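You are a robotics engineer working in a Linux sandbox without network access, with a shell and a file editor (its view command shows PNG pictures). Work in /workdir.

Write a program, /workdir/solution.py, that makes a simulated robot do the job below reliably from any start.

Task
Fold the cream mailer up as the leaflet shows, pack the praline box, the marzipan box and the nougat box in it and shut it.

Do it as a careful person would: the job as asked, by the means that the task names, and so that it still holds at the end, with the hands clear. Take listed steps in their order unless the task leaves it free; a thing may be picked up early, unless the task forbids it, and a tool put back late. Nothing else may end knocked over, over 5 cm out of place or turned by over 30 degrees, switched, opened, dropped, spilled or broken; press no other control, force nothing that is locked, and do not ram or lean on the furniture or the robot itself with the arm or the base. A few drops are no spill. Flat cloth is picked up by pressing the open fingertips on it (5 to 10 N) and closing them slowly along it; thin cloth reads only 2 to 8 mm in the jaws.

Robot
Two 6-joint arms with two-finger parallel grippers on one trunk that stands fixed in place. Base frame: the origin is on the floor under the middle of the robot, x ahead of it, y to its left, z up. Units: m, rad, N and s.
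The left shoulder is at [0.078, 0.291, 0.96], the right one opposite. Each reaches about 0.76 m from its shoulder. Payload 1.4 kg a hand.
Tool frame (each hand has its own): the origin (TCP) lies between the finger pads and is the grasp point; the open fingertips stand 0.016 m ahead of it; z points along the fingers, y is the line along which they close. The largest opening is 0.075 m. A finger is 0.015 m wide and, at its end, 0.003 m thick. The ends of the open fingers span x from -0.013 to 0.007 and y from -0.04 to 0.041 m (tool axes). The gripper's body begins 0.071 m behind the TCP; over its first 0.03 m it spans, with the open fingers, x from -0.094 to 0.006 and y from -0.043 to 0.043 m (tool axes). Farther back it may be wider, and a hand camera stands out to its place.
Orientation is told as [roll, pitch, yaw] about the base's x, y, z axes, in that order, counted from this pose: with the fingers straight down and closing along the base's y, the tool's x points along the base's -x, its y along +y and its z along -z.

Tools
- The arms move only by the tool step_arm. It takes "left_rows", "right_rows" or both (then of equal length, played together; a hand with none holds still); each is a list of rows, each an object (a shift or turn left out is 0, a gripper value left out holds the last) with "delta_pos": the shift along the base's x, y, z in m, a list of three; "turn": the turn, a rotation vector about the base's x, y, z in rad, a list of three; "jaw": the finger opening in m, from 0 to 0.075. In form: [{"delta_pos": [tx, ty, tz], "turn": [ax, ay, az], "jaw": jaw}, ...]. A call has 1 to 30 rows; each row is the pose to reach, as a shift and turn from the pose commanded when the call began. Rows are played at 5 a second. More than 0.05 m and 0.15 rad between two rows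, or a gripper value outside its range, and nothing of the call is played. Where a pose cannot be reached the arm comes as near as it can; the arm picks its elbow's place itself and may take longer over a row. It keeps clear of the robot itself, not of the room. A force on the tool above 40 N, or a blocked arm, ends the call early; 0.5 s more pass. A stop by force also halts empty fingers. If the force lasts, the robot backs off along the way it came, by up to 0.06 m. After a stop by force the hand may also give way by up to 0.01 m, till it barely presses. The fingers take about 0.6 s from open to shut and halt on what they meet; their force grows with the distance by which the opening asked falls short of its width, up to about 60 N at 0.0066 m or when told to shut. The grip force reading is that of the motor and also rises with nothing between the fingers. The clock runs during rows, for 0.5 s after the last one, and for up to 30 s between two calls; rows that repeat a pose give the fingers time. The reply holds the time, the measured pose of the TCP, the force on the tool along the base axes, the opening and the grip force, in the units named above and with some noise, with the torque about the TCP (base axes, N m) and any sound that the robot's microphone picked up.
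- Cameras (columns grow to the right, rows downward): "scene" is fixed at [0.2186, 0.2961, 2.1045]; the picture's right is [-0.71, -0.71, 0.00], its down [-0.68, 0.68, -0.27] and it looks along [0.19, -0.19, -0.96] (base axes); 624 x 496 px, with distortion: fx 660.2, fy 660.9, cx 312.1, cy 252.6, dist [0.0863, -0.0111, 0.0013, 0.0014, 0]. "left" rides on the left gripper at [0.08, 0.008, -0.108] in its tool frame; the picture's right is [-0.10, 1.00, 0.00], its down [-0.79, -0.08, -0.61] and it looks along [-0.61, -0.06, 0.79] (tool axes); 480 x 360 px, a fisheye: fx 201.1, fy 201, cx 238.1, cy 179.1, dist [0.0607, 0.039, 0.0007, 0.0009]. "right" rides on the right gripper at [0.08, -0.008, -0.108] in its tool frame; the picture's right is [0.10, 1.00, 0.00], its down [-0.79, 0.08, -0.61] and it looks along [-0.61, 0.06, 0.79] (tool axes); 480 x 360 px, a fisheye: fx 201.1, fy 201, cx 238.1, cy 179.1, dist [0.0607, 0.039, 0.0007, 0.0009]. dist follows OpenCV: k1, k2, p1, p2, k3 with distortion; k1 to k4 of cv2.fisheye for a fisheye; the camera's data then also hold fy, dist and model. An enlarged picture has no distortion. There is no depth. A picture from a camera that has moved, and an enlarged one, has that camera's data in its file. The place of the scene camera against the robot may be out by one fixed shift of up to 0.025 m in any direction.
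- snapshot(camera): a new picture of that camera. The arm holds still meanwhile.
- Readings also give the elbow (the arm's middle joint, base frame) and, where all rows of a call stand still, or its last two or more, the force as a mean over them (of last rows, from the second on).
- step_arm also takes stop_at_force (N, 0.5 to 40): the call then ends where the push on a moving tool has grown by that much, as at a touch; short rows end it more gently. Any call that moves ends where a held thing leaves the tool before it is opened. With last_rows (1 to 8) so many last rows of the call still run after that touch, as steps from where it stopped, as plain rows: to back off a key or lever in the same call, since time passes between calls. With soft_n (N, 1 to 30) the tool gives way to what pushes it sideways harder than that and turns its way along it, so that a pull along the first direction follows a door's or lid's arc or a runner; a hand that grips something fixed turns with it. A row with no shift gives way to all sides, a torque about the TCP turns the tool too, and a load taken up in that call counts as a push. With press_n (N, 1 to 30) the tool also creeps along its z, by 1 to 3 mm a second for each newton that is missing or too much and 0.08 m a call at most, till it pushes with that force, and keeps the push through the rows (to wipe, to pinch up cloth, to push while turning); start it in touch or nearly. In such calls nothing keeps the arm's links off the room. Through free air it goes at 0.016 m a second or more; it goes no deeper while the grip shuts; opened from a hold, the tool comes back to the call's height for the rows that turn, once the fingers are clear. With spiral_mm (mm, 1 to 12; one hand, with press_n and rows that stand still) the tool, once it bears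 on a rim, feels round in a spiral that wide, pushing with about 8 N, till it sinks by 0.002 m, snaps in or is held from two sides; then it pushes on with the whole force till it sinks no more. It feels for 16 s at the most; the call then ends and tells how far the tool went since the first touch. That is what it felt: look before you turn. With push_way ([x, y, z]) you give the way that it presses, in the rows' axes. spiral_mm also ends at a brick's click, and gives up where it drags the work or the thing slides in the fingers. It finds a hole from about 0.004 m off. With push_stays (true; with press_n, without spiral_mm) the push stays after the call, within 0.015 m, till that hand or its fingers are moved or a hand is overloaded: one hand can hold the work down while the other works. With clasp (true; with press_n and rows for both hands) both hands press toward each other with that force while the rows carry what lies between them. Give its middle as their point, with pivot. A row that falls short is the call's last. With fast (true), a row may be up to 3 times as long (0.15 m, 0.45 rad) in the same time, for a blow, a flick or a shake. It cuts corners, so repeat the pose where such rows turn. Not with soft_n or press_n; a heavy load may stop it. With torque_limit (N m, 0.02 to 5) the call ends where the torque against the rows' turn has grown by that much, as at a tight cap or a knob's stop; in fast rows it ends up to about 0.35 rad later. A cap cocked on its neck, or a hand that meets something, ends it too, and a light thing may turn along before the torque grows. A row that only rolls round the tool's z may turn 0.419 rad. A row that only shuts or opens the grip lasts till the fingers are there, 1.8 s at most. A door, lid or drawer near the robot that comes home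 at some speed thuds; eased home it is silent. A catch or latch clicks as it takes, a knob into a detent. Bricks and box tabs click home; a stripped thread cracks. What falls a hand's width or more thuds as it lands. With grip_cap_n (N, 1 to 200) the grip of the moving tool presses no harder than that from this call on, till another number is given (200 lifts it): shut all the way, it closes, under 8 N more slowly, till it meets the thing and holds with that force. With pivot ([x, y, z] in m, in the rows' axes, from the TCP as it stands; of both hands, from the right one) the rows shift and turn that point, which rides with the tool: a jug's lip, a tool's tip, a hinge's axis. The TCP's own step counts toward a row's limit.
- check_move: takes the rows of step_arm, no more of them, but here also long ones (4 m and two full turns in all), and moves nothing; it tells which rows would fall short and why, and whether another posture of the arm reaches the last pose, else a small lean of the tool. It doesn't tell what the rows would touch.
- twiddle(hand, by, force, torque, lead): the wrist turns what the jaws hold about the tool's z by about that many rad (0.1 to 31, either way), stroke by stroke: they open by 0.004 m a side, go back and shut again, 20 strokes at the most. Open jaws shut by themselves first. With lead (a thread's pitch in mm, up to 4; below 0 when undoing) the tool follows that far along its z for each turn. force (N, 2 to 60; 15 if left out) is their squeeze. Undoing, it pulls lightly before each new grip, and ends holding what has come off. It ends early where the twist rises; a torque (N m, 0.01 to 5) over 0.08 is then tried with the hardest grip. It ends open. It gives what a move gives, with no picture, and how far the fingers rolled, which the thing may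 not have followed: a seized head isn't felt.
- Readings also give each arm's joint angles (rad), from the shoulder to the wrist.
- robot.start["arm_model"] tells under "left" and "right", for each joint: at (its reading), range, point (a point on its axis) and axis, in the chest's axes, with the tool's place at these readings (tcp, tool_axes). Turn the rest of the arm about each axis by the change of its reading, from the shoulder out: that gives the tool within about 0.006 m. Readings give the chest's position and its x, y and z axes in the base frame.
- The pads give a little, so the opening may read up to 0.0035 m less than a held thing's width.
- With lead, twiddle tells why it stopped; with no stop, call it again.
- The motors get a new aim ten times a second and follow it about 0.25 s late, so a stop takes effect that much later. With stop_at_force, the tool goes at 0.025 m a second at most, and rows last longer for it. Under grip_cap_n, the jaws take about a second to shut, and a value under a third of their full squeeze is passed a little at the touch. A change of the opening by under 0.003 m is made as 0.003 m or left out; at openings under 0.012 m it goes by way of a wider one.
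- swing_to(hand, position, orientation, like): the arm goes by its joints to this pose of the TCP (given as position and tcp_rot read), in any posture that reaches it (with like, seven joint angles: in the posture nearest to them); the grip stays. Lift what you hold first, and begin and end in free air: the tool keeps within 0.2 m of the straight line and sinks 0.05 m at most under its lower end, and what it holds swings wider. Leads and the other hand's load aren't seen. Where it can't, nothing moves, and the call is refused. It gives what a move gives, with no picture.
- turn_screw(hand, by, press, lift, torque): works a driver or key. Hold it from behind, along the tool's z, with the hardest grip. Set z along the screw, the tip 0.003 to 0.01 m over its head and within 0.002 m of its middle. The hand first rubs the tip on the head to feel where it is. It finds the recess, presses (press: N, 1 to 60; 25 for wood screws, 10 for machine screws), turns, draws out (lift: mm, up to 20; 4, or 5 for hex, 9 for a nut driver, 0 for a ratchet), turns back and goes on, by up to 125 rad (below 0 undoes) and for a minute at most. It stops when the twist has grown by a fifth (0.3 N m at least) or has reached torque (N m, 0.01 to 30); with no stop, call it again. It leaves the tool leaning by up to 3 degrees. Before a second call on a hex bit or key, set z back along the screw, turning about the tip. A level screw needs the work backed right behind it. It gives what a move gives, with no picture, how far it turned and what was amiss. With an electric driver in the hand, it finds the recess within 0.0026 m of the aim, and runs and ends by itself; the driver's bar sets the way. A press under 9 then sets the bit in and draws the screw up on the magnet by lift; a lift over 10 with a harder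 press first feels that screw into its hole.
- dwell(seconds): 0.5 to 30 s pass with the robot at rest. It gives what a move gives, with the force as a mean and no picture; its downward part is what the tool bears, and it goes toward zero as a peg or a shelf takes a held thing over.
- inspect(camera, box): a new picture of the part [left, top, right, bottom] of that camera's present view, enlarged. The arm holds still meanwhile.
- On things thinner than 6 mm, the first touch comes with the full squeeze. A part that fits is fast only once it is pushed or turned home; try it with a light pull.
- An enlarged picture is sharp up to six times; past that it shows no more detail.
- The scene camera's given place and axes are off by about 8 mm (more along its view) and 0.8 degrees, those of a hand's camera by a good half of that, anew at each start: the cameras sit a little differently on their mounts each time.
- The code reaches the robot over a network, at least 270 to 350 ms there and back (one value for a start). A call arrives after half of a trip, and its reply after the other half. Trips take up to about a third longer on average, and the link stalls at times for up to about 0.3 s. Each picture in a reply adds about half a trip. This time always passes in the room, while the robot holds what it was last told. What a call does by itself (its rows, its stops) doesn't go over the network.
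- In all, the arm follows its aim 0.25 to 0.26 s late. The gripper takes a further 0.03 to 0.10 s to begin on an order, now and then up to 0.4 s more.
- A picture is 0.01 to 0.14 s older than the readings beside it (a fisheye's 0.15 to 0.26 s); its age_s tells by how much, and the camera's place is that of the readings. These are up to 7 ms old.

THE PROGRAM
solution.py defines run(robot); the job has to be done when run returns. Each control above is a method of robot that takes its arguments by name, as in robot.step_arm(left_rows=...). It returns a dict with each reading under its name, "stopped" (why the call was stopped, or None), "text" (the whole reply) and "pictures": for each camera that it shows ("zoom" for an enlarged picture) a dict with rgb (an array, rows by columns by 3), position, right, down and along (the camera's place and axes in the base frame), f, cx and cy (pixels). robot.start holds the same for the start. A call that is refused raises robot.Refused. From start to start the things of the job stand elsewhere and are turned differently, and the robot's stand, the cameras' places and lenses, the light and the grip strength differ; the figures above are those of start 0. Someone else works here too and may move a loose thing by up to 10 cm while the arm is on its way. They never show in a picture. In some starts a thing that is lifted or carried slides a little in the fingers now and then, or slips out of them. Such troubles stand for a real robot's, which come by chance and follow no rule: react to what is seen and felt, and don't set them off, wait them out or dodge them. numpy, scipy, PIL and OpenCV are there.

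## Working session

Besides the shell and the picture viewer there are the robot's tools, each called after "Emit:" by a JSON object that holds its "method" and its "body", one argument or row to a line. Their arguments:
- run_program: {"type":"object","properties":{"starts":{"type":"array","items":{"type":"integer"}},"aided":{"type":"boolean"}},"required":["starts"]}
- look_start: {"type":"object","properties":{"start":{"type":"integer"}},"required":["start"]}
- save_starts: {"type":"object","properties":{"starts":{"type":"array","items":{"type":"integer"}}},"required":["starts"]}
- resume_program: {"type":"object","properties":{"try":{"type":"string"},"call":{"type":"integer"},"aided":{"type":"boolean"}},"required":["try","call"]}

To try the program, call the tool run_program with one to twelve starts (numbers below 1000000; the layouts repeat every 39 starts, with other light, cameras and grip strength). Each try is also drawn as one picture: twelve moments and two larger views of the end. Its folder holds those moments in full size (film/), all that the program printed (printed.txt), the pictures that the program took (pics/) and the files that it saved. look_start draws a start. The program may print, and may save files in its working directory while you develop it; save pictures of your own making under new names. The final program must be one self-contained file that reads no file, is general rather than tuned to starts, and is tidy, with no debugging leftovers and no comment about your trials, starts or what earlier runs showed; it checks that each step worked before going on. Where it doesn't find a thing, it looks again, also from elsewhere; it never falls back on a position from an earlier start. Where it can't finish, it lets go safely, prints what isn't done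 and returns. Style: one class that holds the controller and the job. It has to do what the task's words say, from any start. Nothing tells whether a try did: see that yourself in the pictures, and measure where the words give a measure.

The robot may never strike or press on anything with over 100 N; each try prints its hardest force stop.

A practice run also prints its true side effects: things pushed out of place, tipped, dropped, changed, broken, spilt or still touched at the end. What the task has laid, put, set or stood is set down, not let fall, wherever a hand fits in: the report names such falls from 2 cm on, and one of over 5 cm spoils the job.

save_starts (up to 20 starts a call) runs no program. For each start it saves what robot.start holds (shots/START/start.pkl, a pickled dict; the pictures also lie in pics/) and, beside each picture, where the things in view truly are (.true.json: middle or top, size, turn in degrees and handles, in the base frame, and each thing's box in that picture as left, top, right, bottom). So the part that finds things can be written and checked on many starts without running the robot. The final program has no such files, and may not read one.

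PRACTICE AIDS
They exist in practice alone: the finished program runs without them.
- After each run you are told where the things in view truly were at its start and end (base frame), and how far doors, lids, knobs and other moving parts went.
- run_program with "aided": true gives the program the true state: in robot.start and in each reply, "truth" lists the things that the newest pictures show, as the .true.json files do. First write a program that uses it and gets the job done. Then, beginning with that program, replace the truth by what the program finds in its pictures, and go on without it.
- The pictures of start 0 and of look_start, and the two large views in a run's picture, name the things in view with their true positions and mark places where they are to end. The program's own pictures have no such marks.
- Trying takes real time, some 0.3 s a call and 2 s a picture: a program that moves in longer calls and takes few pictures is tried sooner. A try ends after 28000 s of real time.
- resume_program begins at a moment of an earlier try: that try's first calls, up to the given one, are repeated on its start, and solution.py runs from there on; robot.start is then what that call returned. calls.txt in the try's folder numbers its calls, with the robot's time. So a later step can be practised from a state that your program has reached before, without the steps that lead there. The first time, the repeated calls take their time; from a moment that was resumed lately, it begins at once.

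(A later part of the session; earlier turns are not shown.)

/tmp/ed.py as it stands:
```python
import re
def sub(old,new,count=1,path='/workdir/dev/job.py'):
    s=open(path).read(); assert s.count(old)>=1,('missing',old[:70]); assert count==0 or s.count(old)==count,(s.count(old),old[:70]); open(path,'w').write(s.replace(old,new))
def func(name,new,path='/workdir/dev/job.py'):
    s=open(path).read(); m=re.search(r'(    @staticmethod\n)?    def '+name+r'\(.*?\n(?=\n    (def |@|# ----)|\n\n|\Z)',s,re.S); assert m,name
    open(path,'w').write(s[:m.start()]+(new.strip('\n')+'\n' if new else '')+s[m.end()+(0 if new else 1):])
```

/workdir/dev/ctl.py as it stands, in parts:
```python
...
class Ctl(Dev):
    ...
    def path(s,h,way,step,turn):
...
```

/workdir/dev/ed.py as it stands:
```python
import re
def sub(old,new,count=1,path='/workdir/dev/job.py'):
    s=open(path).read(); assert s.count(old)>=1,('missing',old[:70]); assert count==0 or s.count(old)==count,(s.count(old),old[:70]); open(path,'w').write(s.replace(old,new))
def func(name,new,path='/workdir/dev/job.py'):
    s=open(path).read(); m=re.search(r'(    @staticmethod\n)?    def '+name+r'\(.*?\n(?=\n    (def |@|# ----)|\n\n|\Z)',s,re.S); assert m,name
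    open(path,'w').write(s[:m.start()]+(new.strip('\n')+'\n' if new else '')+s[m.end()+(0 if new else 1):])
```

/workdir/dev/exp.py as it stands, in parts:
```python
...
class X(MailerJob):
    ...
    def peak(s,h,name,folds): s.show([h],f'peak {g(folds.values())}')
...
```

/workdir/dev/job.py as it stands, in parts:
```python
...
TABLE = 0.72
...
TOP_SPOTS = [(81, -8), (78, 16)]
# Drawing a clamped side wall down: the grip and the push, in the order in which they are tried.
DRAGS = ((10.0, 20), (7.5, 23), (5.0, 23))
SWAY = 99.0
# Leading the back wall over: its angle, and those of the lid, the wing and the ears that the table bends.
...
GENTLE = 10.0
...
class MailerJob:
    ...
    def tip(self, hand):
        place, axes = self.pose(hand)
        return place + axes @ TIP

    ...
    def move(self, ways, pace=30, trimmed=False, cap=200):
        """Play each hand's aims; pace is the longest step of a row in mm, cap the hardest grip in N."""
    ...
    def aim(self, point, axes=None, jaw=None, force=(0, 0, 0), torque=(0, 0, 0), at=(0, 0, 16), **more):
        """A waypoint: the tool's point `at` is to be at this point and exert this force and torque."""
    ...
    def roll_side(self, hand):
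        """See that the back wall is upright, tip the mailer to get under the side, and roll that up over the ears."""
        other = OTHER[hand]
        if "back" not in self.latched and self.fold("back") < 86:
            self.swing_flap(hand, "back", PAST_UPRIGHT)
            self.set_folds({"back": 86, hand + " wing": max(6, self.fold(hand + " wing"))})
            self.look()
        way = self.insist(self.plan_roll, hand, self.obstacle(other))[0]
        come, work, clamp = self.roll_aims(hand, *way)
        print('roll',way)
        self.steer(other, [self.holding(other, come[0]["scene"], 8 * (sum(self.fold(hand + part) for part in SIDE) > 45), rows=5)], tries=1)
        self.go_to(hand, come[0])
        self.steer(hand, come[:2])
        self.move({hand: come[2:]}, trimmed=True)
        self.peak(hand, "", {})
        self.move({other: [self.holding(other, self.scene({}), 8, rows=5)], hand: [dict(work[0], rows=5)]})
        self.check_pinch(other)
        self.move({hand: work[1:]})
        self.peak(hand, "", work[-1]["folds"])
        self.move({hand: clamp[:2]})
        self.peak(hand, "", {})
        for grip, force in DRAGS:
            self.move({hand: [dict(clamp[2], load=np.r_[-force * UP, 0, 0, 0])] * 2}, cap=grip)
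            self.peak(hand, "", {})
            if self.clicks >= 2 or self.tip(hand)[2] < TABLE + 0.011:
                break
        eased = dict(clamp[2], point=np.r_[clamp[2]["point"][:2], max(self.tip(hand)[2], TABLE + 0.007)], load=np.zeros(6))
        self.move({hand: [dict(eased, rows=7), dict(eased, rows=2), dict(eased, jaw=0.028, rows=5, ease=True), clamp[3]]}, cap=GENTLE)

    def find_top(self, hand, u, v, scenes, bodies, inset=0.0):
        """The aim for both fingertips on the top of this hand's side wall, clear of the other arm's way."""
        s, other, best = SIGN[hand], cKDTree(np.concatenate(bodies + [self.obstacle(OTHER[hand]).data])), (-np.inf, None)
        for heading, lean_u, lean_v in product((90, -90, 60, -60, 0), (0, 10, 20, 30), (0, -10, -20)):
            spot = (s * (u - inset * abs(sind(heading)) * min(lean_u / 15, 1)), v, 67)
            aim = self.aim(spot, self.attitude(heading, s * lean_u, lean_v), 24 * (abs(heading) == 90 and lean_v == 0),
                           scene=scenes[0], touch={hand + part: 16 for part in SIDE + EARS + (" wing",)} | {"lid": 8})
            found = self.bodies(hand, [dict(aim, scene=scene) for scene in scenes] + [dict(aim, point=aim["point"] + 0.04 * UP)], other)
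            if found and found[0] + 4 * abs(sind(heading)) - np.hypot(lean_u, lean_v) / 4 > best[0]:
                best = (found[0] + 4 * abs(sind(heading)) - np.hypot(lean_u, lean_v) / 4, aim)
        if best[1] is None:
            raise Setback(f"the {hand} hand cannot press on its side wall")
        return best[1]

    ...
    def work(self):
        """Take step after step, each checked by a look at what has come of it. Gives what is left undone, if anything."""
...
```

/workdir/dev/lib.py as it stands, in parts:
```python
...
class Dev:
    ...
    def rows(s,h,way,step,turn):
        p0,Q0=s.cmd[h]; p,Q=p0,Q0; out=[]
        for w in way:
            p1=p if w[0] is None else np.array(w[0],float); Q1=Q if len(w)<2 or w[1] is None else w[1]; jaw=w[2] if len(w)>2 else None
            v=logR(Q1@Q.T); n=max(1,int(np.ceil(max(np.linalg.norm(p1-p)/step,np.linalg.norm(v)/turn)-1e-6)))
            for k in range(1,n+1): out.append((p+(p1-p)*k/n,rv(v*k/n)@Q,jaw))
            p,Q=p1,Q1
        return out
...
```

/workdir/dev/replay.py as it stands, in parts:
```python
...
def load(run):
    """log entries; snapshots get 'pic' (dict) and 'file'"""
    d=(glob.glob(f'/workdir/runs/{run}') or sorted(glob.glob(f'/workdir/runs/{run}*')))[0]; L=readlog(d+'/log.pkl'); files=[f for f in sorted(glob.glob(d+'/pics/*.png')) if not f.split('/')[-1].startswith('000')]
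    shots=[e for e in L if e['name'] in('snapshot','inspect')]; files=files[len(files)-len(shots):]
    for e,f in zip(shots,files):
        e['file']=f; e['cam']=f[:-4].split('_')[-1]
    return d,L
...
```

```bash
cd /workdir && cat /tmp/c5.py | head -30; for s in 17 20 23 25 26 27 29 30; do echo "--- $s"; grep -A3 "peak 90,88,72" runs/071_start$s/out.txt | grep "peak\|stumble" | grep -v "90,88,72" | sed -E 's/ (FW|RFE|LFE|LBE|RBE|L|RLW|LLW)=[-0-9?]+//g' | cut -c1-220; done; sed -n '124,152p' dev/job.py
```

```text
import glob,re
for d in sorted(glob.glob('/workdir/runs/07[01]_start*')):
    L=open(d+'/out.txt').read().split('\n'); out=[]; side=None
    for i,l in enumerate(L):
        m=re.match(r'== #\d+ \d+s (rolling|pressing) the (right|left) side',l)
        if m: side=m.group(2)[0].upper(); out.append('|'+side+m.group(1)[0]); continue
        if l.startswith('=='): side=None
        if side and ' peak ' in l:
            F=re.search(r'F=[^,]*,[^,]*,(\S+)',l); wt=re.search(side+r'WT=(\d+)',l); iw=re.search(side+r'IW=(\d+)',l); p=re.search(r' [lr]=(\S+)',l)
            if F and float(F.group(1))<-4 : out.append(f"{float(F.group(1)):.0f}@{p.group(1)}:{wt and wt.group(1)}/{iw and iw.group(1)}"+'*'*l.count('click'))
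    if out: print(d[-11:].replace('_start','s').replace('/',''),*out)
--- 17
#248 peak  735s r=88,-13,24 e=3,2,13 r=1 F=-1.9,1.2,-11.4 w=8   | 400,120,-89 RIW=110 ROW=90 RWT=70 BW=84
#249 peak  740s r=89,-15,1 e=4,-0,-5 r=1 F=0.2,-0.7,-18.1 w=9  ['heard: click, click'] | 400,120,-89 RIW=99 ROW=90 RWT=81 BW=87
#302 peak  886s l=-86,-13,22 e=-1,2,11 r=0 F=1.0,2.3,-16.1 w=8   | 397,117,-89 RIW=99 ROW=90 RWT=80 BW=89? LOW=90 LWT=76 LIW=104
#303 peak  890s l=-86,-14,4 e=-1,1,-2 r=1 F=0.0,-0.9,-16.7 w=9  ['heard: click, click'] | 397,117,-89 RIW=99 ROW=90 RWT=80 BW=89? LOW=90 LWT=81 LIW=99
--- 20
#288 peak  939s r=87,-12,25 e=2,3,14 r=0 F=-1.3,0.6,-10.0 w=8   | 393,191,-89 BW=84 ROW=90 RWT=70 RIW=110
#289 peak  943s r=89,-13,2 e=4,2,-4 r=0 F=0.0,-0.7,-18.1 w=9  ['heard: click, click'] | 393,191,-89 BW=88 ROW=90 RWT=82 RIW=99
#338 peak  1091s l=-86,-15,22 e=-1,0,11 r=1 F=1.0,2.6,-17.2 w=8   | 387,106,-91 LOW=90 LWT=78 LIW=102 BW=88? ROW=90 RWT=81 RIW=98
#339 peak  1095s l=-86,-15,5 e=-1,-1,-1 r=1 F=0.2,-0.3,-18.7 w=9  ['heard: click, click'] | 387,106,-91 LOW=90 LWT=83 LIW=98 BW=88? ROW=90 RWT=81 RIW=98
--- 23
#201 peak  630s r=86,-12,25 e=1,3,14 r=0 F=-1.3,1.1,-10.6 w=9   | 390,151,-90 RIW=111 ROW=90 RWT=69 BW=91
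#202 peak  634s r=90,-15,20 e=5,0,14 r=1 F=-1.6,1.4,-24.8 w=9   | 390,151,-90 RIW=108 ROW=90 RWT=72 BW=91
#258 peak  799s l=-86,-13,23 e=-1,2,12 r=0 F=1.4,2.8,-17.6 w=8   | 390,101,-91 LOW=90 RIW=92 ROW=90 LWT=71 RWT=88 BW=91? LIW=110
#259 peak  803s l=-87,-14,5 e=-2,1,-1 r=1 F=0.3,-0.5,-18.8 w=9  ['heard: click, click'] | 390,101,-91 LOW=90 RIW=92 ROW=90 LWT=81 RWT=88 BW=91? LIW=99
--- 25
#226 peak  732s r=86,-11,26 e=1,4,15 r=1 F=-1.6,1.5,-12.1 w=8   | 389,113,-90 BW=90 ROW=90 RWT=68 RIW=112
#227 peak  736s r=88,-11,6 e=3,3,-0 r=1 F=-0.2,-0.8,-18.7 w=9  ['heard: click, click'] | 389,113,-90 BW=90 ROW=90 RWT=82 RIW=99
#276 peak  881s l=-86,-12,23 e=-1,3,12 r=0 F=1.4,2.2,-17.0 w=8   | 387,103,-90 LOW=90 LWT=74 LIW=106 BW=90? ROW=90 RWT=82 RIW=98
#277 peak  886s l=-88,-12,5 e=-3,3,-1 r=1 F=0.3,-0.8,-18.0 w=9  ['heard: click, click'] | 387,103,-90 LOW=90 LWT=82 LIW=98 BW=90? ROW=90 RWT=82 RIW=98
--- 26
#234 peak  745s r=81,-2,26 e=-4,3,15 r=1 F=-1.1,1.8,-11.6 w=17   | 390,118,-89 ROW=90 RWT=77 BW=89 RIW=92
#235 peak  750s r=83,-4,3 e=-2,1,-3 r=1 F=0.6,-0.6,-17.9 w=18   | 390,118,-89 ROW=89 RWT=75 BW=89 RIW=96
#250 peak  794s r=88,-13,20 e=3,2,9 r=0 F=-1.3,0.7,-9.9 w=9   | 390,117,-89 ROW=90 RWT=76 BW=88 RIW=104
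#251 peak  798s r=89,-15,3 e=4,-0,-3 r=1 F=-0.2,-0.3,-19.0 w=9  ['heard: click, click'] | 390,117,-89 ROW=90 RWT=82 BW=88 RIW=99
#301 peak  944s l=-82,-15,22 e=3,-0,11 r=2 F=0.1,3.1,-16.9 w=16   | 391,116,-90 ROW=90 RWT=82 BW=89 RIW=98 LOW=90 LWT=76 LIW=93
#302 peak  948s l=-82,-17,1 e=3,-2,-5 r=2 F=-0.8,-0.7,-16.2 w=18   | 391,116,-90 ROW=90 RWT=82 BW=89 RIW=98 LOW=89 LWT=74 LIW=98
#314 peak  988s l=-85,-15,22 e=0,0,11 r=0 F=0.5,3.0,-17.1 w=9   | 391,115,-90 ROW=90 RWT=82 BW=88 RIW=98 LOW=90 LWT=74 LIW=107
#315 peak  992s l=-85,-16,3 e=0,-1,-3 r=1 F=-0.3,-1.2,-15.4 w=9  ['heard: click, click'] | 391,115,-90 ROW=90 RWT=82 BW=89 RIW=98 LOW=90 LWT=81 LIW=99
--- 27
#202 peak  643s r=86,-13,25 e=1,2,14 r=0 F=-1.5,1.0,-11.1 w=9   | 397,159,-89 BW=91 ROW=90 RWT=71 RIW=109
#203 peak  647s r=87,-14,3 e=2,1,-3 r=0 F=0.2,-0.5,-18.3 w=9  ['heard: click, click'] | 397,159,-89 BW=91 ROW=90 RWT=82 RIW=98
#251 peak  789s l=-86,-15,24 e=-1,-0,13 r=1 F=1.0,3.4,-18.2 w=9   | 400,109,-90 BW=91? LOW=90 ROW=90 LWT=77 RWT=82 LIW=103 RIW=98
#252 peak  793s l=-86,-17,4 e=-1,-2,-2 r=1 F=0.0,-0.3,-18.4 w=9  ['heard: click, click'] | 400,109,-90 BW=91? LOW=90 ROW=90 LWT=83 RWT=82 LIW=98 RIW=98
--- 29
#197 peak  640s r=86,-4,24 e=1,2,13 r=0 F=-1.6,1.8,-11.7 w=8  ['stops so far: 1'] | 371,111,-90 RIW=109 RWT=72 ROW=90 BW=87
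#198 peak  644s r=87,-5,5 e=2,0,-1 r=0 F=0.1,-0.5,-18.7 w=9  ['heard: click, click', 'stops so far: 1'] | 371,111,-90 RIW=99 RWT=82 ROW=90 BW=88
#252 peak  796s l=-84,-14,23 e=1,1,12 r=0 F=1.2,2.8,-17.3 w=8  ['stops so far: 1'] | 394,100,-90 RIW=98 RWT=82 ROW=90 LOW=90 BW=89? LWT=72 LIW=108
#253 peak  801s l=-86,-14,4 e=-1,1,-2 r=0 F=-0.1,-0.7,-17.7 w=9  ['heard: click, click', 'stops so far: 1'] | 394,100,-90 RIW=98 RWT=82 ROW=90 LOW=90 BW=89? LWT=82 LIW=99
--- 30
#203 peak  676s r=85,-13,26 e=0,2,15 r=0 F=-1.5,1.7,-10.1 w=8   | 401,149,-90 ROW=90 BW=91 RWT=69 RIW=111
#204 peak  681s r=87,-17,3 e=1,-2,-3 r=1 F=0.3,-0.4,-18.0 w=9  ['heard: click, click'] | 401,149,-90 ROW=90 BW=91 RWT=82 RIW=98
#216 peak  720s r=88,-6,15 e=3,-1,4 r=1 F=-0.9,0.9,-7.8 w=9   | 400,148,-90 ROW=90 BW=91 RWT=82 RIW=98
#217 peak  724s r=88,-11,2 e=3,-6,-4 r=2 F=-0.0,0.3,-19.4 w=9   | 400,148,-90 ROW=90 BW=91 RWT=83 RIW=97
#287 peak  943s l=-85,-15,22 e=0,-0,11 r=1 F=0.9,3.1,-16.9 w=9   | 403,101,-90 LOW=90 ROW=90 BW=90? LWT=70 RWT=94 LIW=110 RIW=86
#288 peak  948s l=-85,-17,4 e=-0,-1,-2 r=1 F=-0.2,-0.7,-17.2 w=9  ['heard: click, click'] | 403,101,-90 LOW=90 ROW=90 BW=90? LWT=81 RWT=94 LIW=99 RIW=86

def make_panels():
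    """The blank in mm, u to the right and v toward the lid: parent, hinge point, hinge axis, outline."""
    def whole(half):
        return half + [(-u, v) for u, v in half[::-1]]

    notch = [(11 * cosd(a), -117.8 + 11 * sind(a)) for a in (0, 30, 60)]
    tuck = [(73.5, 221.2), (73.5, 258.4), (71.8, 266.6), (67, 273.9), (59.6, 278.8), (51.3, 280.4)]
    ear = [(85, 57.8), (133.1, 57.8), (137.2, 62), (137.2, 100), (111.7, 114.3), (85, 115.6)]
    outer = [(88.3, 54.3), (95, 56), (153, 56), (153, -56), (95, -56), (88.3, -54.3)]
    top = [(151.3, 52), (158.1, 52), (158.1, -52), (151.3, -52)]
    inner = [(158.1, 51.6), (221.7, 48.6), (221.7, -48.6), (158.1, -51.6)]
    wing = [(77, 120.6), (85.7, 121.8), (95, 125.2), (105.2, 131.6), (115.6, 141.5), (125, 153),
            (132.9, 165.3), (132.9, 197.3), (77, 217.3)]
    panels = {
        "floor": (None, (0, 0), (1, 0), whole([(88.3, -54), (88.3, 54)])),
        "front": ("floor", (0, -54), (-1, 0), whole([(86.7, -54), (86.7, -117.8)] + notch)),
        "back": ("floor", (0, 54), (1, 0), whole([(86.7, 54), (86.7, 118)])),
        "lid": ("back", (0, 117.4), (1, 0), whole([(78.7, 117.4), (78.7, 222.8)])),
        "tuck": ("lid", (0, 221.2), (1, 0), whole(tuck)),
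    }
    for s, side in ((1, "right"), (-1, "left")):
        for name, parent, hinge, outline, flip in (
                ("front ear", "front", 85, ear, -1), ("back ear", "back", 85, ear, 1),
                ("outer", "floor", 88.3, outer, 1), ("top", side + " outer", 151.3, top, 1),
                ("inner", side + " top", 158.1, inner, 1), ("wing", "lid", 77, wing, 1)):
            panels[side + " " + name] = (parent, (s * hinge, 0), (0, -s), [(s * u, flip * v) for u, v in outline])
    return panels
```

```bash
cd /workdir && cat > /tmp/c9.py <<'EOF'
import pickle,re
def readlog(f):
    out=[]
    with open(f,'rb') as h:
        while True:
            try: out.append(pickle.load(h))
            except EOFError: return out
for s,calls in ((18,(218,219,292,293,307,308)),(21,(264,265,334,335,347,348)),(23,(201,202,258,259)),(17,(248,249,302,303)),(25,(226,227)),(27,(202,203)),(30,(203,204))):
    L={e['call']:e for e in readlog(f'/workdir/runs/071_start{s}/log.pkl')}
    for c in calls:
        r=L[c]['reply']; h='right' if L[c]['tag'].find('right')>0 else 'left'
        print(s,c,h,'grip',r[h+'_grip_force'],'w',r[h+'_width'],'F',r[h+'_ft_force'],r['clock'])
EOF
python3 /tmp/c9.py; cat /tmp/dry5.txt | grep "==\|LEFT\|Error" | tail -5
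```

```text
18 218 right grip 41.0 w 0.0087 F [-1.0, -0.8, 13.2] 695.7
18 219 right grip 40.6 w 0.0087 F [-2.2, -1.2, 28.2] 700.0
18 292 left grip 33.8 w 0.0083 F [-2.2, 1.4, 19.9] 919.9
18 293 left grip 33.6 w 0.0083 F [-3.6, 0.5, 32.5] 924.2
18 307 left grip 47.5 w 0.0082 F [-4.2, 0.9, 15.0] 966.0
18 308 left grip 10.9 w 0.0092 F [-1.0, 0.0, 22.5] 970.2
21 264 right grip 30.8 w 0.0088 F [-2.1, -0.9, 14.2] 828.7
21 265 right grip 31.6 w 0.0088 F [-2.4, -1.9, 26.7] 832.9
21 334 left grip 42.1 w 0.0084 F [-3.3, -0.9, 18.0] 1044.5
21 335 left grip 41.5 w 0.0084 F [-3.9, 0.3, 32.3] 1048.8
21 347 left grip 39.9 w 0.0084 F [-2.6, -1.9, 16.7] 1088.7
21 348 left grip 40.1 w 0.0084 F [-4.1, -1.5, 31.0] 1092.9
23 201 right grip 32.6 w 0.0087 F [-2.6, -3.1, 13.9] 630.1
23 202 right grip 32.8 w 0.0087 F [-1.6, -1.5, 27.7] 634.4
23 258 left grip 50.2 w 0.0084 F [-1.5, 1.4, 18.2] 798.9
23 259 left grip 9.7 w 0.0093 F [-0.6, 0.7, 21.0] 803.1
17 248 right grip 54.0 w 0.0084 F [-2.7, -2.2, 14.1] 735.2
17 249 right grip 10.9 w 0.0093 F [0.2, 0.0, 20.5] 739.5
17 302 left grip 54.1 w 0.0084 F [-0.7, -0.6, 19.1] 885.9
17 303 left grip 10.5 w 0.0093 F [0.8, -0.6, 21.5] 890.2
25 226 right grip 58.7 w 0.0083 F [-2.9, -3.5, 15.0] 732.1
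25 227 right grip 9.3 w 0.0092 F [-2.0, -0.5, 20.7] 736.4
27 202 right grip 50.1 w 0.0086 F [-1.9, -1.0, 14.5] 642.8
27 203 right grip 9.7 w 0.0094 F [-1.0, 0.0, 22.7] 647.0
30 203 right grip 49.9 w 0.0083 F [-2.7, -3.3, 15.2] 676.5
30 204 right grip 10.1 w 0.0094 F [-1.3, -0.8, 21.7] 680.8
== 2 raising the back wall sim 173 cpu 13 at 315,200,-107
== 3 raising the front wall sim 303 cpu 18 at 420,200,-92
== 4 holding the front wall for the right side sim 361 cpu 19 at 420,200,-92
== 5 turning the right front ear in sim 383 cpu 24 at 395,150,-90
== 6 turning the right back ear in sim 411 cpu 26 at 395,150,-90
```

```bash
cd /workdir && cat > /tmp/c9.py <<'EOF'
import pickle,re
def readlog(f):
    out=[]
    with open(f,'rb') as h:
        while True:
            try: out.append(pickle.load(h))
            except EOFError: return out
for s,calls in ((18,(217,218,219,292,307,308)),(21,(263,264,265,334)),(23,(201,258,259)),(17,(248,249))):
    L={e['call']:e for e in readlog(f'/workdir/runs/071_start{s}/log.pkl')}
    for c in calls:
        r=L[c]['reply']; h='right' if L[c]['tag'].find('right')>0 else 'left'
        print(s,c,h,'grip',r[h+'_grip_force'],'w',r[h+'_width'],'jaw',L[c]['all']['jaw'],L[c]['last'][h]['jaw'])
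EOF
python3 /tmp/c9.py; sed -n '217,219p' runs/071_start18/calls.txt | cut -c1-400; sed -n '/    def plan(self/,/    def reach/p' dev/job.py
```

```text
18 217 right grip 0.1 w 0.0348 jaw {'left': 0.0, 'right': 0.03470584193574261} 0.03470584193574261
18 218 right grip 41.0 w 0.0087 jaw {'left': 0.0, 'right': 0.0} 0.0
18 219 right grip 40.6 w 0.0087 jaw {'left': 0.0, 'right': 0.0} 0.0
18 292 left grip 33.8 w 0.0083 jaw {'left': 0.0, 'right': 0.0} 0.0
18 307 left grip 47.5 w 0.0082 jaw {'left': 0.0, 'right': 0.0} 0.0
18 308 left grip 10.9 w 0.0092 jaw {'left': 0.0, 'right': 0.0} 0.0
21 263 right grip 0.1 w 0.0348 jaw {'left': 0.0, 'right': 0.034705841935742596} 0.034705841935742596
21 264 right grip 30.8 w 0.0088 jaw {'left': 0.0, 'right': 0.0} 0.0
21 265 right grip 31.6 w 0.0088 jaw {'left': 0.0, 'right': 0.0} 0.0
21 334 left grip 42.1 w 0.0084 jaw {'left': 0.0, 'right': 0.0} 0.0
23 201 right grip 32.6 w 0.0087 jaw {'left': 0.0, 'right': 0.0} 0.0
23 258 left grip 50.2 w 0.0084 jaw {'left': 0.0, 'right': 0.0} 0.0
23 259 left grip 9.7 w 0.0093 jaw {'left': 0.0, 'right': 0.0} 0.0
17 248 right grip 54.0 w 0.0084 jaw {'left': 0.0, 'right': 0.0} 0.0
17 249 right grip 10.9 w 0.0093 jaw {'left': 0.0, 'right': 0.0} 0.0
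217 691.9 s step_arm
218 695.7 s step_arm
219 700.0 s step_arm
    def plan(self, hand, aims, pace):
        """Rows of joint readings that lead through the aims: straight lines, or by the joints for a swing."""
        rows = [self.last[hand]]
        for aim in aims:
            old = rows[-1]
            place, axes = self.true_pose(hand, old["q"])
            at, load, jaw = aim.get("at", TIP), aim.get("load", np.zeros(6)), aim.get("jaw", old["jaw"])
            start, strain = place + axes @ at, old.get("strain", STRAIN)
            end, twist = aim.get("point", start), turn_of(aim.get("axes", axes) @ axes.T)
            step = aim.get("pace", pace) / 1000
            count = max(np.linalg.norm(end - start) / step, np.linalg.norm(twist) / min(0.11, 0.03 + 4 * step),
                        np.linalg.norm((load - old["load"])[:3]) / 3, aim.get("rows", 1))
            if aim.get("swing"):
                goal = self.reach(hand, end - aim["axes"] @ at, aim["axes"], self.chain[hand]["rest"])
                count = max(count, np.abs(goal - old["q"]) @ (14, 14, 10, 5, 5, 3) / 1.5, np.abs(goal - old["q"]).max() * 10)
            count = int(np.ceil(count - 1e-6))
            parts = np.arange(1, count + 1) / count
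            if aim is aims[-1] and np.linalg.norm(end - start) / count > 0.007:
                parts = np.r_[parts[:-1], 1 - 0.4 / count, 1 - 0.12 / count, 1]
            for part in parts:
                if aim.get("swing"):
                    q = old["q"] + part * (goal - old["q"])
                else:
                    rot = turn(twist * part) @ axes
                    q = self.reach(hand, start + (end - start) * part - rot @ at, rot, rows[-1]["q"])
                rows.append(dict(q=q, at=at, load=old["load"] + (load - old["load"]) * part, folds=aim.get("folds", {}),
                                 jaw=old["jaw"] + (jaw - old["jaw"]) * part if aim.get("ease") else jaw,
                                 strain=strain + (aim.get("strain", STRAIN) - strain) * part,
                                 way=np.clip(rows[-1]["way"] + (q - rows[-1]["q"]) / 0.0015, -1, 1)))
        return rows

    def reach(self, hand, place, axes, guess):
```

```bash
cd /workdir && cat > /tmp/c10.py <<'EOF'
import pickle,re,glob
def readlog(f):
    out=[]
    with open(f,'rb') as h:
        while True:
            try: out.append(pickle.load(h))
            except EOFError: return out
for d in sorted(glob.glob('/workdir/runs/07[01]_start*')):
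    T=open(d+'/out.txt').read(); calls=[int(c) for c in re.findall(r'#(\d+) peak 90,88,72',T)]
    if not calls: continue
    L={e['call']:e for e in readlog(d+'/log.pkl')}; o=d[-11:]
    mx={h:sorted(e['reply'].get(h+'_grip_force',0) for e in L.values()) for h in('left','right')}
    o+=f" max L{mx['left'][-1]:.0f}/{mx['left'][-15]:.0f} R{mx['right'][-1]:.0f}/{mx['right'][-15]:.0f}"
    for c in calls:
        h='right' if 'right' in L[c]['tag'] else 'left'; f=lambda k:L[c+k]['reply']
        if c+3 in L and h+'_grip_force' in f(2): o+=f" | {h[0]} {f(0)[h+'_width']*1000:.0f} {f(1)[h+'_grip_force']:.0f}>{f(2)[h+'_grip_force']:.0f} w{f(1)[h+'_width']*1000:.1f} t{f(1)['clock']-f(0)['clock']:.1f}"
    print(o)
EOF
python3 /tmp/c10.py; python3 - <<'EOF'
import pickle
def readlog(f):
    out=[]
    with open(f,'rb') as h:
        while True:
            try: out.append(pickle.load(h))
            except EOFError: return out
L={e['call']:e for e in readlog('/workdir/runs/071_start18/log.pkl')}
for c in (218,219,220): print(L[c]['reply']['text'][-700:]); print('..')
print([(c,e['reply']['right_grip_force'],e['reply']['right_width']) for c,e in L.items() if e['reply'].get('right_grip_force',0)>3][::4])
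EOF
```

```text
/070_start1 max L60/59 R60/59 | r 35 59>12 w8.5 t4.0 | l 35 59>12 w8.5 t3.9
070_start11 max L59/58 R59/58 | r 35 41>41 w8.7 t4.4 | l 35 54>11 w8.6 t4.0
070_start14 max L52/51 R52/51 | r 35 50>10 w8.4 t3.9 | l 35 52>8 w8.4 t3.9
070_start16 max L55/54 R55/54 | r 35 54>11 w8.5 t3.9 | l 35 35>6 w15.3 t3.9 | l 30 44>10 w8.5 t3.8
070_start24 max L59/58 R59/58 | r 35 58>12 w8.3 t3.8 | l 35 47>12 w8.6 t3.8
070_start28 max L52/51 R52/51 | r 35 51>10 w8.4 t3.8 | l 35 51>9 w8.4 t3.8
/070_start4 max L55/54 R55/54 | r 35 53>11 w8.4 t3.9 | l 35 54>11 w8.5 t3.9
071_start17 max L55/54 R55/54 | r 35 54>11 w8.4 t3.8 | l 35 54>10 w8.4 t3.9
071_start18 max L60/59 R60/59 | r 35 41>41 w8.7 t3.8 | l 35 34>34 w8.3 t3.8 | l 28 48>11 w8.2 t3.8 | l 43 0>0 w44.0 t2.9 | l 28 34>34 w8.3 t3.9
071_start20 max L57/56 R56/56 | r 35 56>12 w8.5 t3.9 | l 35 53>9 w8.5 t3.9
071_start21 max L61/60 R61/60 | r 35 31>32 w8.8 t3.8 | l 35 42>42 w8.4 t3.8 | l 28 40>40 w8.4 t3.9 | l 28 38>38 w8.4 t3.9 | l 28 40>39 w8.4 t3.8
071_start23 max L51/50 R51/50 | r 35 33>33 w8.7 t3.8 | l 35 50>10 w8.4 t3.9
071_start25 max L59/58 R59/58 | r 35 59>9 w8.3 t3.8 | l 35 58>10 w8.4 t3.9
071_start26 max L53/52 R53/52 | r 35 37>9 w16.6 t3.9 | r 28 48>10 w8.6 t3.9 | l 35 34>7 w16.4 t3.9 | l 28 52>9 w8.6 t3.9
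071_start27 max L51/50 R51/50 | r 35 50>10 w8.6 t3.8 | l 35 50>9 w8.6 t3.8
071_start29 max L59/58 R59/58 | r 35 58>12 w8.4 t3.9 | l 35 55>10 w8.4 t3.9
071_start30 max L51/50 R51/50 | r 35 50>10 w8.3 t4.4 | r 30 50>10 w8.6 t3.9 | l 35 44>9 w8.6 t4.0
.592]
left_ft_force: [0.3, 3.1, 6.5]
left_wrist_torque: [-0.36, -0.08, 0.03]
left_width: 0.0024
left_grip_force: 59.1
left_joint angles: [-0.003, 0.384, 0.0, 2.361, 0.37, 0.791, -1.569]
left_elbow: [0.179, 0.3, 1.2051]
right_position: [0.3773, 0.0761, 0.7604]
right_tcp_rot: [0.0, -0.377, 0.056]
right_ft_force: [-1.0, -0.8, 13.2]
right_wrist_torque: [-0.04, 0.01, 0.17]
right_width: 0.0087
right_grip_force: 41.0
right_joint angles: [0.901, 0.942, 0.0, 1.33, 0.613, 1.85, 0.808]
right_elbow: [0.205, -0.117, 1.1151]
right joints allow a turn about the tool's z of: [1.222, -1.047]
chest position: [-0.0004, -0.0001, 0.96]
chest axes: [[1.0, 0.0, 0.0003], [0.0, 1.0, 0.0001], [-0.0003, -0.0001, 1.0]]
..
t_torque: [-0.34, -0.08, 0.06]
left_width: 0.0024
left_grip_force: 59.0
left_joint angles: [-0.002, 0.384, 0.0, 2.361, 0.368, 0.792, -1.569]
left_elbow: [0.179, 0.3, 1.2051]
right_position: [0.3735, 0.0738, 0.755]
right_tcp_rot: [-0.007, -0.365, 0.065]
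right_ft_force: [-2.2, -1.2, 28.2]
right_mean force: [-2.38, -1.31, 28.26]
right_wrist_torque: [-0.08, -0.09, 0.09]
right_width: 0.0087
right_grip_force: 40.6
right_joint angles: [0.902, 0.949, 0.0, 1.34, 0.609, 1.845, 0.806]
right_elbow: [0.205, -0.1161, 1.1139]
right joints allow a turn about the tool's z of: [1.222, -2.967]
chest position: [-0.0005, -0.0002, 0.96]
chest axes: [[1.0, 0.0, 0.0005], [0.0, 1.0, 0.0001], [-0.0005, -0.0001, 1.0]]
..
778, -1.592]
left_ft_force: [0.4, 2.5, 7.1]
left_wrist_torque: [-0.27, -0.09, 0.02]
left_width: 0.0024
left_grip_force: 59.3
left_joint angles: [-0.002, 0.384, 0.0, 2.361, 0.37, 0.792, -1.567]
left_elbow: [0.179, 0.3, 1.2051]
right_position: [0.3501, 0.0775, 0.8162]
right_tcp_rot: [0.0, -0.365, 0.042]
right_ft_force: [0.3, -0.2, -2.0]
right_wrist_torque: [0.01, -0.01, 0.02]
right_width: 0.0284
right_grip_force: 0.0
right_joint angles: [0.946, 0.801, 0.0, 1.349, 0.757, 1.855, 0.869]
right_elbow: [0.183, -0.1299, 1.144]
right joints allow a turn about the tool's z of: [1.047, -2.967]
chest position: [-0.0002, -0.0001, 0.96]
chest axes: [[1.0, 0.0, 0.0001], [0.0, 1.0, 0.0], [-0.0001, 0.0, 1.0]]
..
[(45, 44.9, 0.0), (49, 45.2, 0.0), (57, 45.4, 0.0), (65, 44.9, 0.0), (99, 58.7, 0.002), (103, 59.4, 0.002), (107, 59.1, 0.002), (112, 59.0, 0.002), (116, 59.3, 0.002), (126, 40.1, 0.0), (131, 41.0, 0.0), (168, 43.5, 0.0), (173, 43.7, 0.0), (177, 43.6, 0.0), (184, 39.9, 0.0), (188, 40.5, 0.0), (192, 40.5, 0.0), (198, 42.8, 0.0), (203, 42.3, 0.0), (207, 42.6, 0.0), (215, 45.4, 0.0), (224, 45.5, 0.0), (230, 45.3, 0.0), (236, 39.6, 0.0), (251, 58.9, 0.0024), (255, 58.9, 0.0024), (261, 59.2, 0.0024), (265, 59.1, 0.0024), (271, 59.1, 0.0024), (275, 58.6, 0.0024), (280, 58.8, 0.0024), (286, 58.7, 0.0024), (290, 59.1, 0.0024), (294, 58.8, 0.0024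), (299, 58.9, 0.0024), (303, 59.2, 0.0024), (307, 58.8, 0.0024), (312, 59.1, 0.0024), (317, 59.4, 0.0024), (321, 59.2, 0.0024), (325, 58.7, 0.0024), (329, 58.8, 0.0024), (333, 59.2, 0.0024), (338, 59.3, 0.0024), (342, 58.9, 0.0024), (346, 58.7, 0.0024)]
```

```bash
cd /workdir && cat > /tmp/e2.py <<'EOF'
import sys; sys.path.insert(0,'/workdir/dev')
from ed import *
sub('''# Drawing a clamped side wall down: the grip and the push, in the order in which they are tried.
DRAGS = ((10.0, 20), (7.5, 23), (5.0, 23))
''','''# Under this opening the fingers are shut by one order: they may halt early where several meet the work.
LAST_CLOSING = 0.011
''')
sub('''                rows.append(dict(q=q, at=at, load=old["load"] + (load - old["load"]) * part, folds=aim.get("folds", {}),
                                 jaw=old["jaw"] + (jaw - old["jaw"]) * part if aim.get("ease") else jaw,
''','''                eased = old["jaw"] + (jaw - old["jaw"]) * part
                rows.append(dict(q=q, at=at, load=old["load"] + (load - old["load"]) * part, folds=aim.get("folds", {}),
                                 jaw=eased if aim.get("ease") and (jaw > 0 or eased > LAST_CLOSING) else jaw,
''')
src=open('/workdir/dev/job.py').read()
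a=src.index('        self.move({hand: clamp[:2]})\n'); b=src.index('    def find_top(')
src=src[:a]+'''        self.clamp_side(hand, work[-1], *clamp)

    def clamp_side(self, hand, astride, shut, seat, drag, leave):
        """Squeeze the rolled side wall flat, then slide down it with a light grip, so that its tabs go into their slots."""
        for again in range(3):
            self.move({hand: [dict(astride, rows=5)] * bool(again) + [shut, seat]})
            self.peak(hand, "", {})
            self.move({hand: [drag] * 2}, cap=GENTLE)
            self.peak(hand, "", {})
            eased = dict(drag, point=np.r_[drag["point"][:2], max(self.tip(hand)[2], TABLE + 0.007)], load=np.zeros(6))
            self.move({hand: [dict(eased, rows=7), dict(eased, rows=2), dict(eased, jaw=0.028, rows=5, ease=True)]}, cap=GENTLE)
            if self.clicks >= 2:
                break
        self.move({hand: [leave]})

'''+src[b:]
open('/workdir/dev/job.py','w').write(src)
EOF
python3 /tmp/e2.py; grep -n "ease=True" dev/job.py | cut -c1-170; awk '/turning the right back ear in/{f=1} f' runs/071_start20/out.txt | cut -c1-200 | head -24; grep -n "^==\|Setback" runs/071_start20/out.txt | tail -22
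```

```text
1564:        self.move({hand: [self.on_panel(name, grasp, scene, 0.008, rows=3, ease=True), self.on_panel(name, grasp, scene, rows=5)]}, trimmed=True)
2150:        clamp = [self.aim((s * 85, along, 13), axes(0), 0, rows=6, ease=True, **more),
2198:            self.move({hand: [dict(eased, rows=7), dict(eased, rows=2), dict(eased, jaw=0.028, rows=5, ease=True)]}, cap=GENTLE)
2353:            return self.aim(tip, axes, jaw, force, at=(0, -np.sign(axes[1, 1]) * jaw / 2, 16), ease=True,
== #183 634s turning the right back ear in
swing right back ear 100 64,-0,77 64,19,75 64,19,75 64,19,75 47,-20,86 47,-20,86 47,-20,86 47,-20,86 47,-20,86 62,-37,69
#185 r fit82 389,191,-89 e5,3,0 FW87+0 LBE-40+1 BW81-0 RFE85-3? RBE-41+1 L-31-0
#205 peak 156,77 679s r=46,44,55 e=-4,1,6 r=1 F=-3.5,-0.4,-1.9 w=0   | 383,198,-89 FW=88 LBE=-40 BW=126 RFE=85 RBE=-2 L=-24 RLW=-125
#208 r fit50 383,198,-89 e9,1,0 FW88+0 LBE-40+1 BW126-53 RFE85-4 RBE-2+94? L-25-11 RLW-73+71?
== #208 687s rolling the right side up
swing back 77 91,-0,41 91,16,39 91,16,39
#210 r fit27 383,198,-89 e9,1,0 FW88+0 LBE-40+1 BW126-53 RFE85-4? RBE-2+94 L-25-11 RLW-73+71
#214 peak 98 705s r=122,77,106 e=-0,-1,-1 r=0 F=-0.6,0.1,0.0 w=0   | 383,198,-89 FW=89 LBE=-40 BW=126 RFE=85? RBE=-2 L=-25 RLW=-73
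#217 r fit50 383,197,-89 e9,2,0 FW89+0 LBE-40+1 BW126-40 RFE85-4 RBE-2+94? L-25-10 RLW-73+79?
#219 r fit54 383,197,-89 e8,2,0 FW88+2 LBE-40+1 BW126-30 RFE85-4 RBE-2+102? L-25+16 RLW-73+88?
Setback in rolling the right side up: the right hand cannot roll its side up.
   sweep right back ear -0.2 100 -> -1 21.0
#228 lr fit73 384,191,-90 e8,3,0 FW62-3? LBE-40+1? BW91-0? RFE85-1 L-27+0 RLW-73+86
== #228 745s holding the front wall for the right side
   make way right 35
#232 l fit68 384,191,-90 e9,2,0 FW62+1 LBE-40-0? BW91-1 RFE85-3 L-27+1 RLW-73+87
#240 lr fit74 454,228,-90 e9,3,0 FW62-4? LBE-40+1? BW90-0? RFE85-3 L-27-0 RLW-73+85
side [395. 190. -90.] [ -74.5 -101.8    0. ] [0.6 0.8 0. ]
#242 l fit70 454,228,-90 e9,3,0 FW62+1 LBE-40-0 BW90-2 RFE85-3 L-27+2 RLW-73+85
#249 r fit80 394,190,-89 e7,3,1 FW87+1 LBE-40-0 BW83-1 RFE85-5 L-31+1 RLW-73+85?
== #249 834s turning the right back ear in
swing right back ear 77 79,0,62 78,18,60 78,-18,60 76,-35,54 76,-35,54 46,-39,80 25,-40,88 25,-40,88
#251 r fit76 394,190,-89 e8,1,0 FW87-2 LBE-40-0 BW83+0? RFE85-6? L-31+0? RLW-73+85
64:== #228 745s holding the front wall for the right side
71:== #249 834s turning the right back ear in
76:== #268 877s rolling the right side up
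87:== #292 954s pressing the right side home
89:== #297 966s holding the front wall for the left side
94:== #306 993s turning the left front ear in
99:== #317 1024s turning the left back ear in
104:== #329 1060s rolling the left side up
112:== #342 1106s pressing the left side home
114:== #347 1117s packing the praline box
127:== #386 1204s packing the marzipan box
135:Setback in packing the marzipan box: stopped in row 3 (right hand): the force on the tool passed its limit at 40 N (the readings are from after the stop); the commanded pose is now the measured one.
137:== #426 1299s packing the marzipan box
154:== #464 1383s packing the nougat box
166:== #498 1454s folding the tuck
169:Setback in folding the tuck: the right hand does not have the lid.
172:== #510 1492s folding the tuck
173:Setback in folding the tuck: the hands find no place where they can work on the mailer.
175:== #514 1498s folding the tuck
176:Setback in folding the tuck: the hands find no place where they can work on the mailer.
178:== #518 1502s folding the tuck
179:Setback in folding the tuck: the hands find no place where they can work on the mailer.
```

```bash
cd /workdir && cat dev/swings.py | head -30; python3 dev/swings.py 071 back 17 18 20 21 23 25 26 27 29 30 2>&1 | cut -c1-260 | head -60; tail -3 /tmp/dry5.txt
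```

```text
import sys; sys.path.insert(0,'/workdir/dev')
from replay import *
run=sys.argv[1]; what=sys.argv[2]
for s in sys.argv[3:]:
    d,L=load(f'{run}_start{s}'); J=None; line=''; old=None
    for e in L:
        tag=e['tag']
        if not(what in tag and 'turning' in tag) or e['name']!='step_arm': continue
        hand=tag.split()[2]; ear=tag[12:-3]
        if tag!=old: line+=f"\n{s} {short(ear)} #{e['call']}:"; old=tag
        if np.linalg.norm(e['last'][hand]['load'])<0.1: continue
        if J is None: J=job_at(d,e) if False else X.__new__(X); J.fill(None)
        J.__dict__.update(e['all']); J.reading=e['reply']
        p,R=J.pose(hand); pd,Rd=J.true_pose(hand,J.last[hand]['q']); er=(p+R@TIP-pd-Rd@TIP)@J.basis()*1000
        T={jobname(t['name']):t.get('now') for t in e['T'].values()}
        line+=f" [{J.fold(ear):.0f}>{T[ear]:.0f} B{T['back']:.0f} e{g(er)} F{np.linalg.norm(J.force(hand)[:2]):.1f}]"
    print(line[1:])
17 RBE #187: [-21>-9 B87 e-1,0,-1 F1.2] [-10>8 B94 e-2,-3,-1 F1.6] [10>19 B97 e1,1,-0 F1.1] [31>19 B97 e3,13,3 F3.4] [52>20 B98 e2,11,4 F5.1] [52>20 B101 e2,8,2 F5.9] [52>20 B110 e1,10,7 F6.6] [73>19 B112 e-0,8,5 F7.6] [73>19 B116 e-0,4,3 F7.7] [73>2 B133 e2,-
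17 LBE #280: [-23>12 B88 e0,-2,1 F0.9] [9>52 B88 e-0,-1,-4 F1.0] [51>95 B88 e0,-0,1 F1.4] [93>140 B89 e0,3,2 F1.1] [135>159 B89 e-2,2,1 F0.6]
18 RBE #180: [-38>-18 B83 e0,-1,-6 F0.7] [-27>4 B84 e-1,-2,1 F1.2] [-6>21 B84 e-0,-1,1 F0.8] [16>41 B84 e-0,1,1 F1.2] [37>66 B85 e-2,-1,1 F1.1] [59>81 B85 e2,2,-2 F0.6] [81>104 B82 e2,1,1 F1.9] [102>130 B80 e-2,-0,2 F1.1] [124>150 B80 e1,1,1 F1.6] [145>161 B80
18 LBE #268: [-37>-0 B89 e1,-3,-3 F1.0] [-5>42 B89 e1,-2,-5 F0.8] [38>80 B89 e-1,-0,0 F1.5] [81>122 B80 e2,0,2 F0.8] [124>148 B76 e-1,1,1 F1.3]
20 RBE #184: [-40>-27 B83 e-1,1,3 F0.2] [-29>-9 B92 e-2,-1,-2 F1.1] [-7>-2 B99 e-2,1,1 F0.8] [15>11 B102 e0,6,3 F1.9] [36>11 B102 e-1,10,6 F3.1] [58>11 B102 e-1,6,4 F3.8] [58>11 B102 e10,8,2 F6.0] [80>11 B102 e10,6,1 F9.3] [80>1 B102 e-3,-5,-3 F6.2] [80>-1 B13
20 LBE #318: [-39>-6 B88 e1,-0,0 F1.1] [-7>41 B88 e-0,-1,-2 F1.6] [37>81 B88 e-1,0,-0 F2.2] [80>126 B88 e2,-1,1 F0.8] [123>155 B88 e-0,-0,1 F2.0]
21 RBE #210: [-38>-22 B87 e-2,1,2 F0.7] [-28>1 B91 e-1,-4,-7 F1.0] [-6>12 B93 e-1,1,0 F0.9] [16>30 B95 e1,4,0 F1.3] [37>45 B94 e4,9,4 F3.1] [59>49 B93 e2,6,3 F4.1] [59>36 B89 e-8,-15,-2 F0.1] [80>36 B89 e-2,-4,-2 F1.6] [80>34 B83 e3,4,0 F0.6] [102>34 B83 e0,4,
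21 LBE #312: [-39>-6 B86 e3,-3,-1 F0.9] [-6>39 B86 e1,-1,-3 F1.4] [37>82 B86 e0,1,1 F1.0] [80>126 B83 e2,2,1 F0.9] [124>151 B76 e-2,3,2 F1.4]
23 RBE #159: [-40>-21 B86 e-0,0,-1 F0.8] [-29>3 B89 e-0,-6,-7 F1.0] [-8>-5 B89 e-2,-1,0 F0.5] [-8>16 B90 e-0,-1,0 F0.6] [14>31 B91 e-1,2,1 F1.0] [36>39 B94 e3,8,3 F2.7] [58>43 B94 e1,6,2 F3.6] [58>90 B92 e-6,-9,1 F0.7] [80>89 B92 e-4,-4,1 F1.8] [80>98 B86 e6,6
23 LBE #237: [-39>2 B91 e0,-4,-4 F0.7] [-7>38 B91 e0,1,1 F1.2] [37>83 B91 e1,0,0 F0.7] [80>127 B91 e1,2,3 F0.3] [123>158 B91 e-1,3,0 F0.8]
25 RBE #180: [-37>-16 B84 e1,-4,-3 F0.4] [-26>-0 B88 e-1,-2,-4 F0.4] [-5>23 B88 e-1,-1,-0 F0.7] [17>37 B94 e-2,2,4 F1.7] [38>38 B94 e4,14,4 F3.9] [59>39 B94 e4,11,3 F5.8] [59>80 B88 e-12,-23,3 F0.6] [40>54 B87 e-1,-3,-0 F0.7] [50>73 B87 e-0,-0,-1 F1.0] [71>92 
25 LBE #257: [-39>-2 B90 e2,-4,-3 F1.2] [-6>38 B90 e0,-1,-3 F1.4] [37>80 B90 e0,0,2 F1.1] [80>124 B90 e-0,1,-1 F0.7] [124>157 B90 e-1,1,2 F2.0]
26 RBE #167: [-33>-14 B81 e1,-1,-4 F0.6] [-23>7 B82 e-0,-4,-3 F0.5] [-2>22 B82 e-2,1,0 F1.0] [19>47 B83 e-1,-2,2 F1.3] [40>69 B83 e-3,-1,2 F1.1] [61>84 B83 e2,4,-1 F0.9] [82>109 B80 e0,1,-1 F1.2] [103>132 B80 e-0,0,2 F0.8] [124>152 B79 e2,2,4 F1.1] [145>164 B8
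26 LBE #282: [-33>-3 B88 e3,-1,-0 F1.2] [-1>45 B88 e3,-1,-3 F0.5] [41>81 B88 e-1,1,-1 F1.1] [83>130 B89 e2,2,2 F0.2] [125>159 B89 e-2,2,1 F1.6]
27 RBE #166: [-40>-23 B84 e-2,3,2 F1.0] [-29>5 B87 e-1,-5,-3 F1.2] [-7>16 B87 e-1,-0,-2 F0.7] [14>36 B91 e0,-0,1 F1.1] [36>41 B94 e3,11,3 F2.5] [58>63 B93 e-2,-4,-2 F2.6] [58>86 B90 e-1,-4,-0 F0.4] [80>105 B84 e1,-2,-2 F0.8] [102>133 B81 e1,1,1 F0.1] [123>155 
27 LBE #232: [-41>-10 B91 e1,-1,-0 F0.5] [-8>42 B91 e1,-4,-6 F0.9] [36>77 B91 e-2,1,0 F1.3] [79>126 B91 e0,1,1 F1.4] [123>159 B91 e-1,1,1 F1.4]
29 RBE #160: [-34>-12 B85 e-1,-1,-3 F1.1] [-24>6 B89 e-1,-3,-0 F1.6] [-3>22 B90 e-2,1,0 F0.6] [19>37 B94 e-1,2,1 F1.4] [40>63 B93 e-0,-3,1 F1.0] [61>81 B93 e1,4,0 F2.0] [82>106 B82 e-2,-1,0 F0.2] [103>130 B80 e-1,4,3 F0.8] [124>147 B80 e2,-1,-3 F0.3] [145>159 
29 LBE #230: [-35>0 B88 e0,-1,-0 F0.8] [-3>44 B88 e1,-0,-1 F1.0] [39>83 B88 e-1,1,1 F1.1] [82>127 B89 e1,2,1 F1.2] [124>158 B89 e-1,2,2 F1.0] [156>156 B89 e-1,1,1 F0.9]
30 RBE #166: [-41>-26 B87 e1,-2,-1 F0.5] [-30>-10 B88 e-1,-1,-1 F0.6] [-8>12 B88 e-2,2,2 F0.7] [13>33 B88 e1,1,-0 F1.1] [35>59 B88 e-2,0,1 F1.5] [57>78 B88 e2,3,1 F1.6] [79>103 B83 e2,-2,-2 F1.5] [101>135 B80 e-1,1,1 F1.0] [123>156 B80 e2,0,-1 F1.0] [145>171 B
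30 LBE #266: [-40>-6 B90 e2,-2,-1 F0.8] [-7>40 B90 e2,-1,-3 F0.7] [36>78 B90 e-1,1,1 F0.8] [80>124 B90 e1,1,2 F0.5] [123>157 B90 e-1,2,1 F0.7]
== 19 shutting the lid sim 969 cpu 59 at 395,110,-90
shut left (-12, 90, -20) (50, 178) 34,-0,94 47,-87,-17
LEFT: None sim 1057 cpu 60
```

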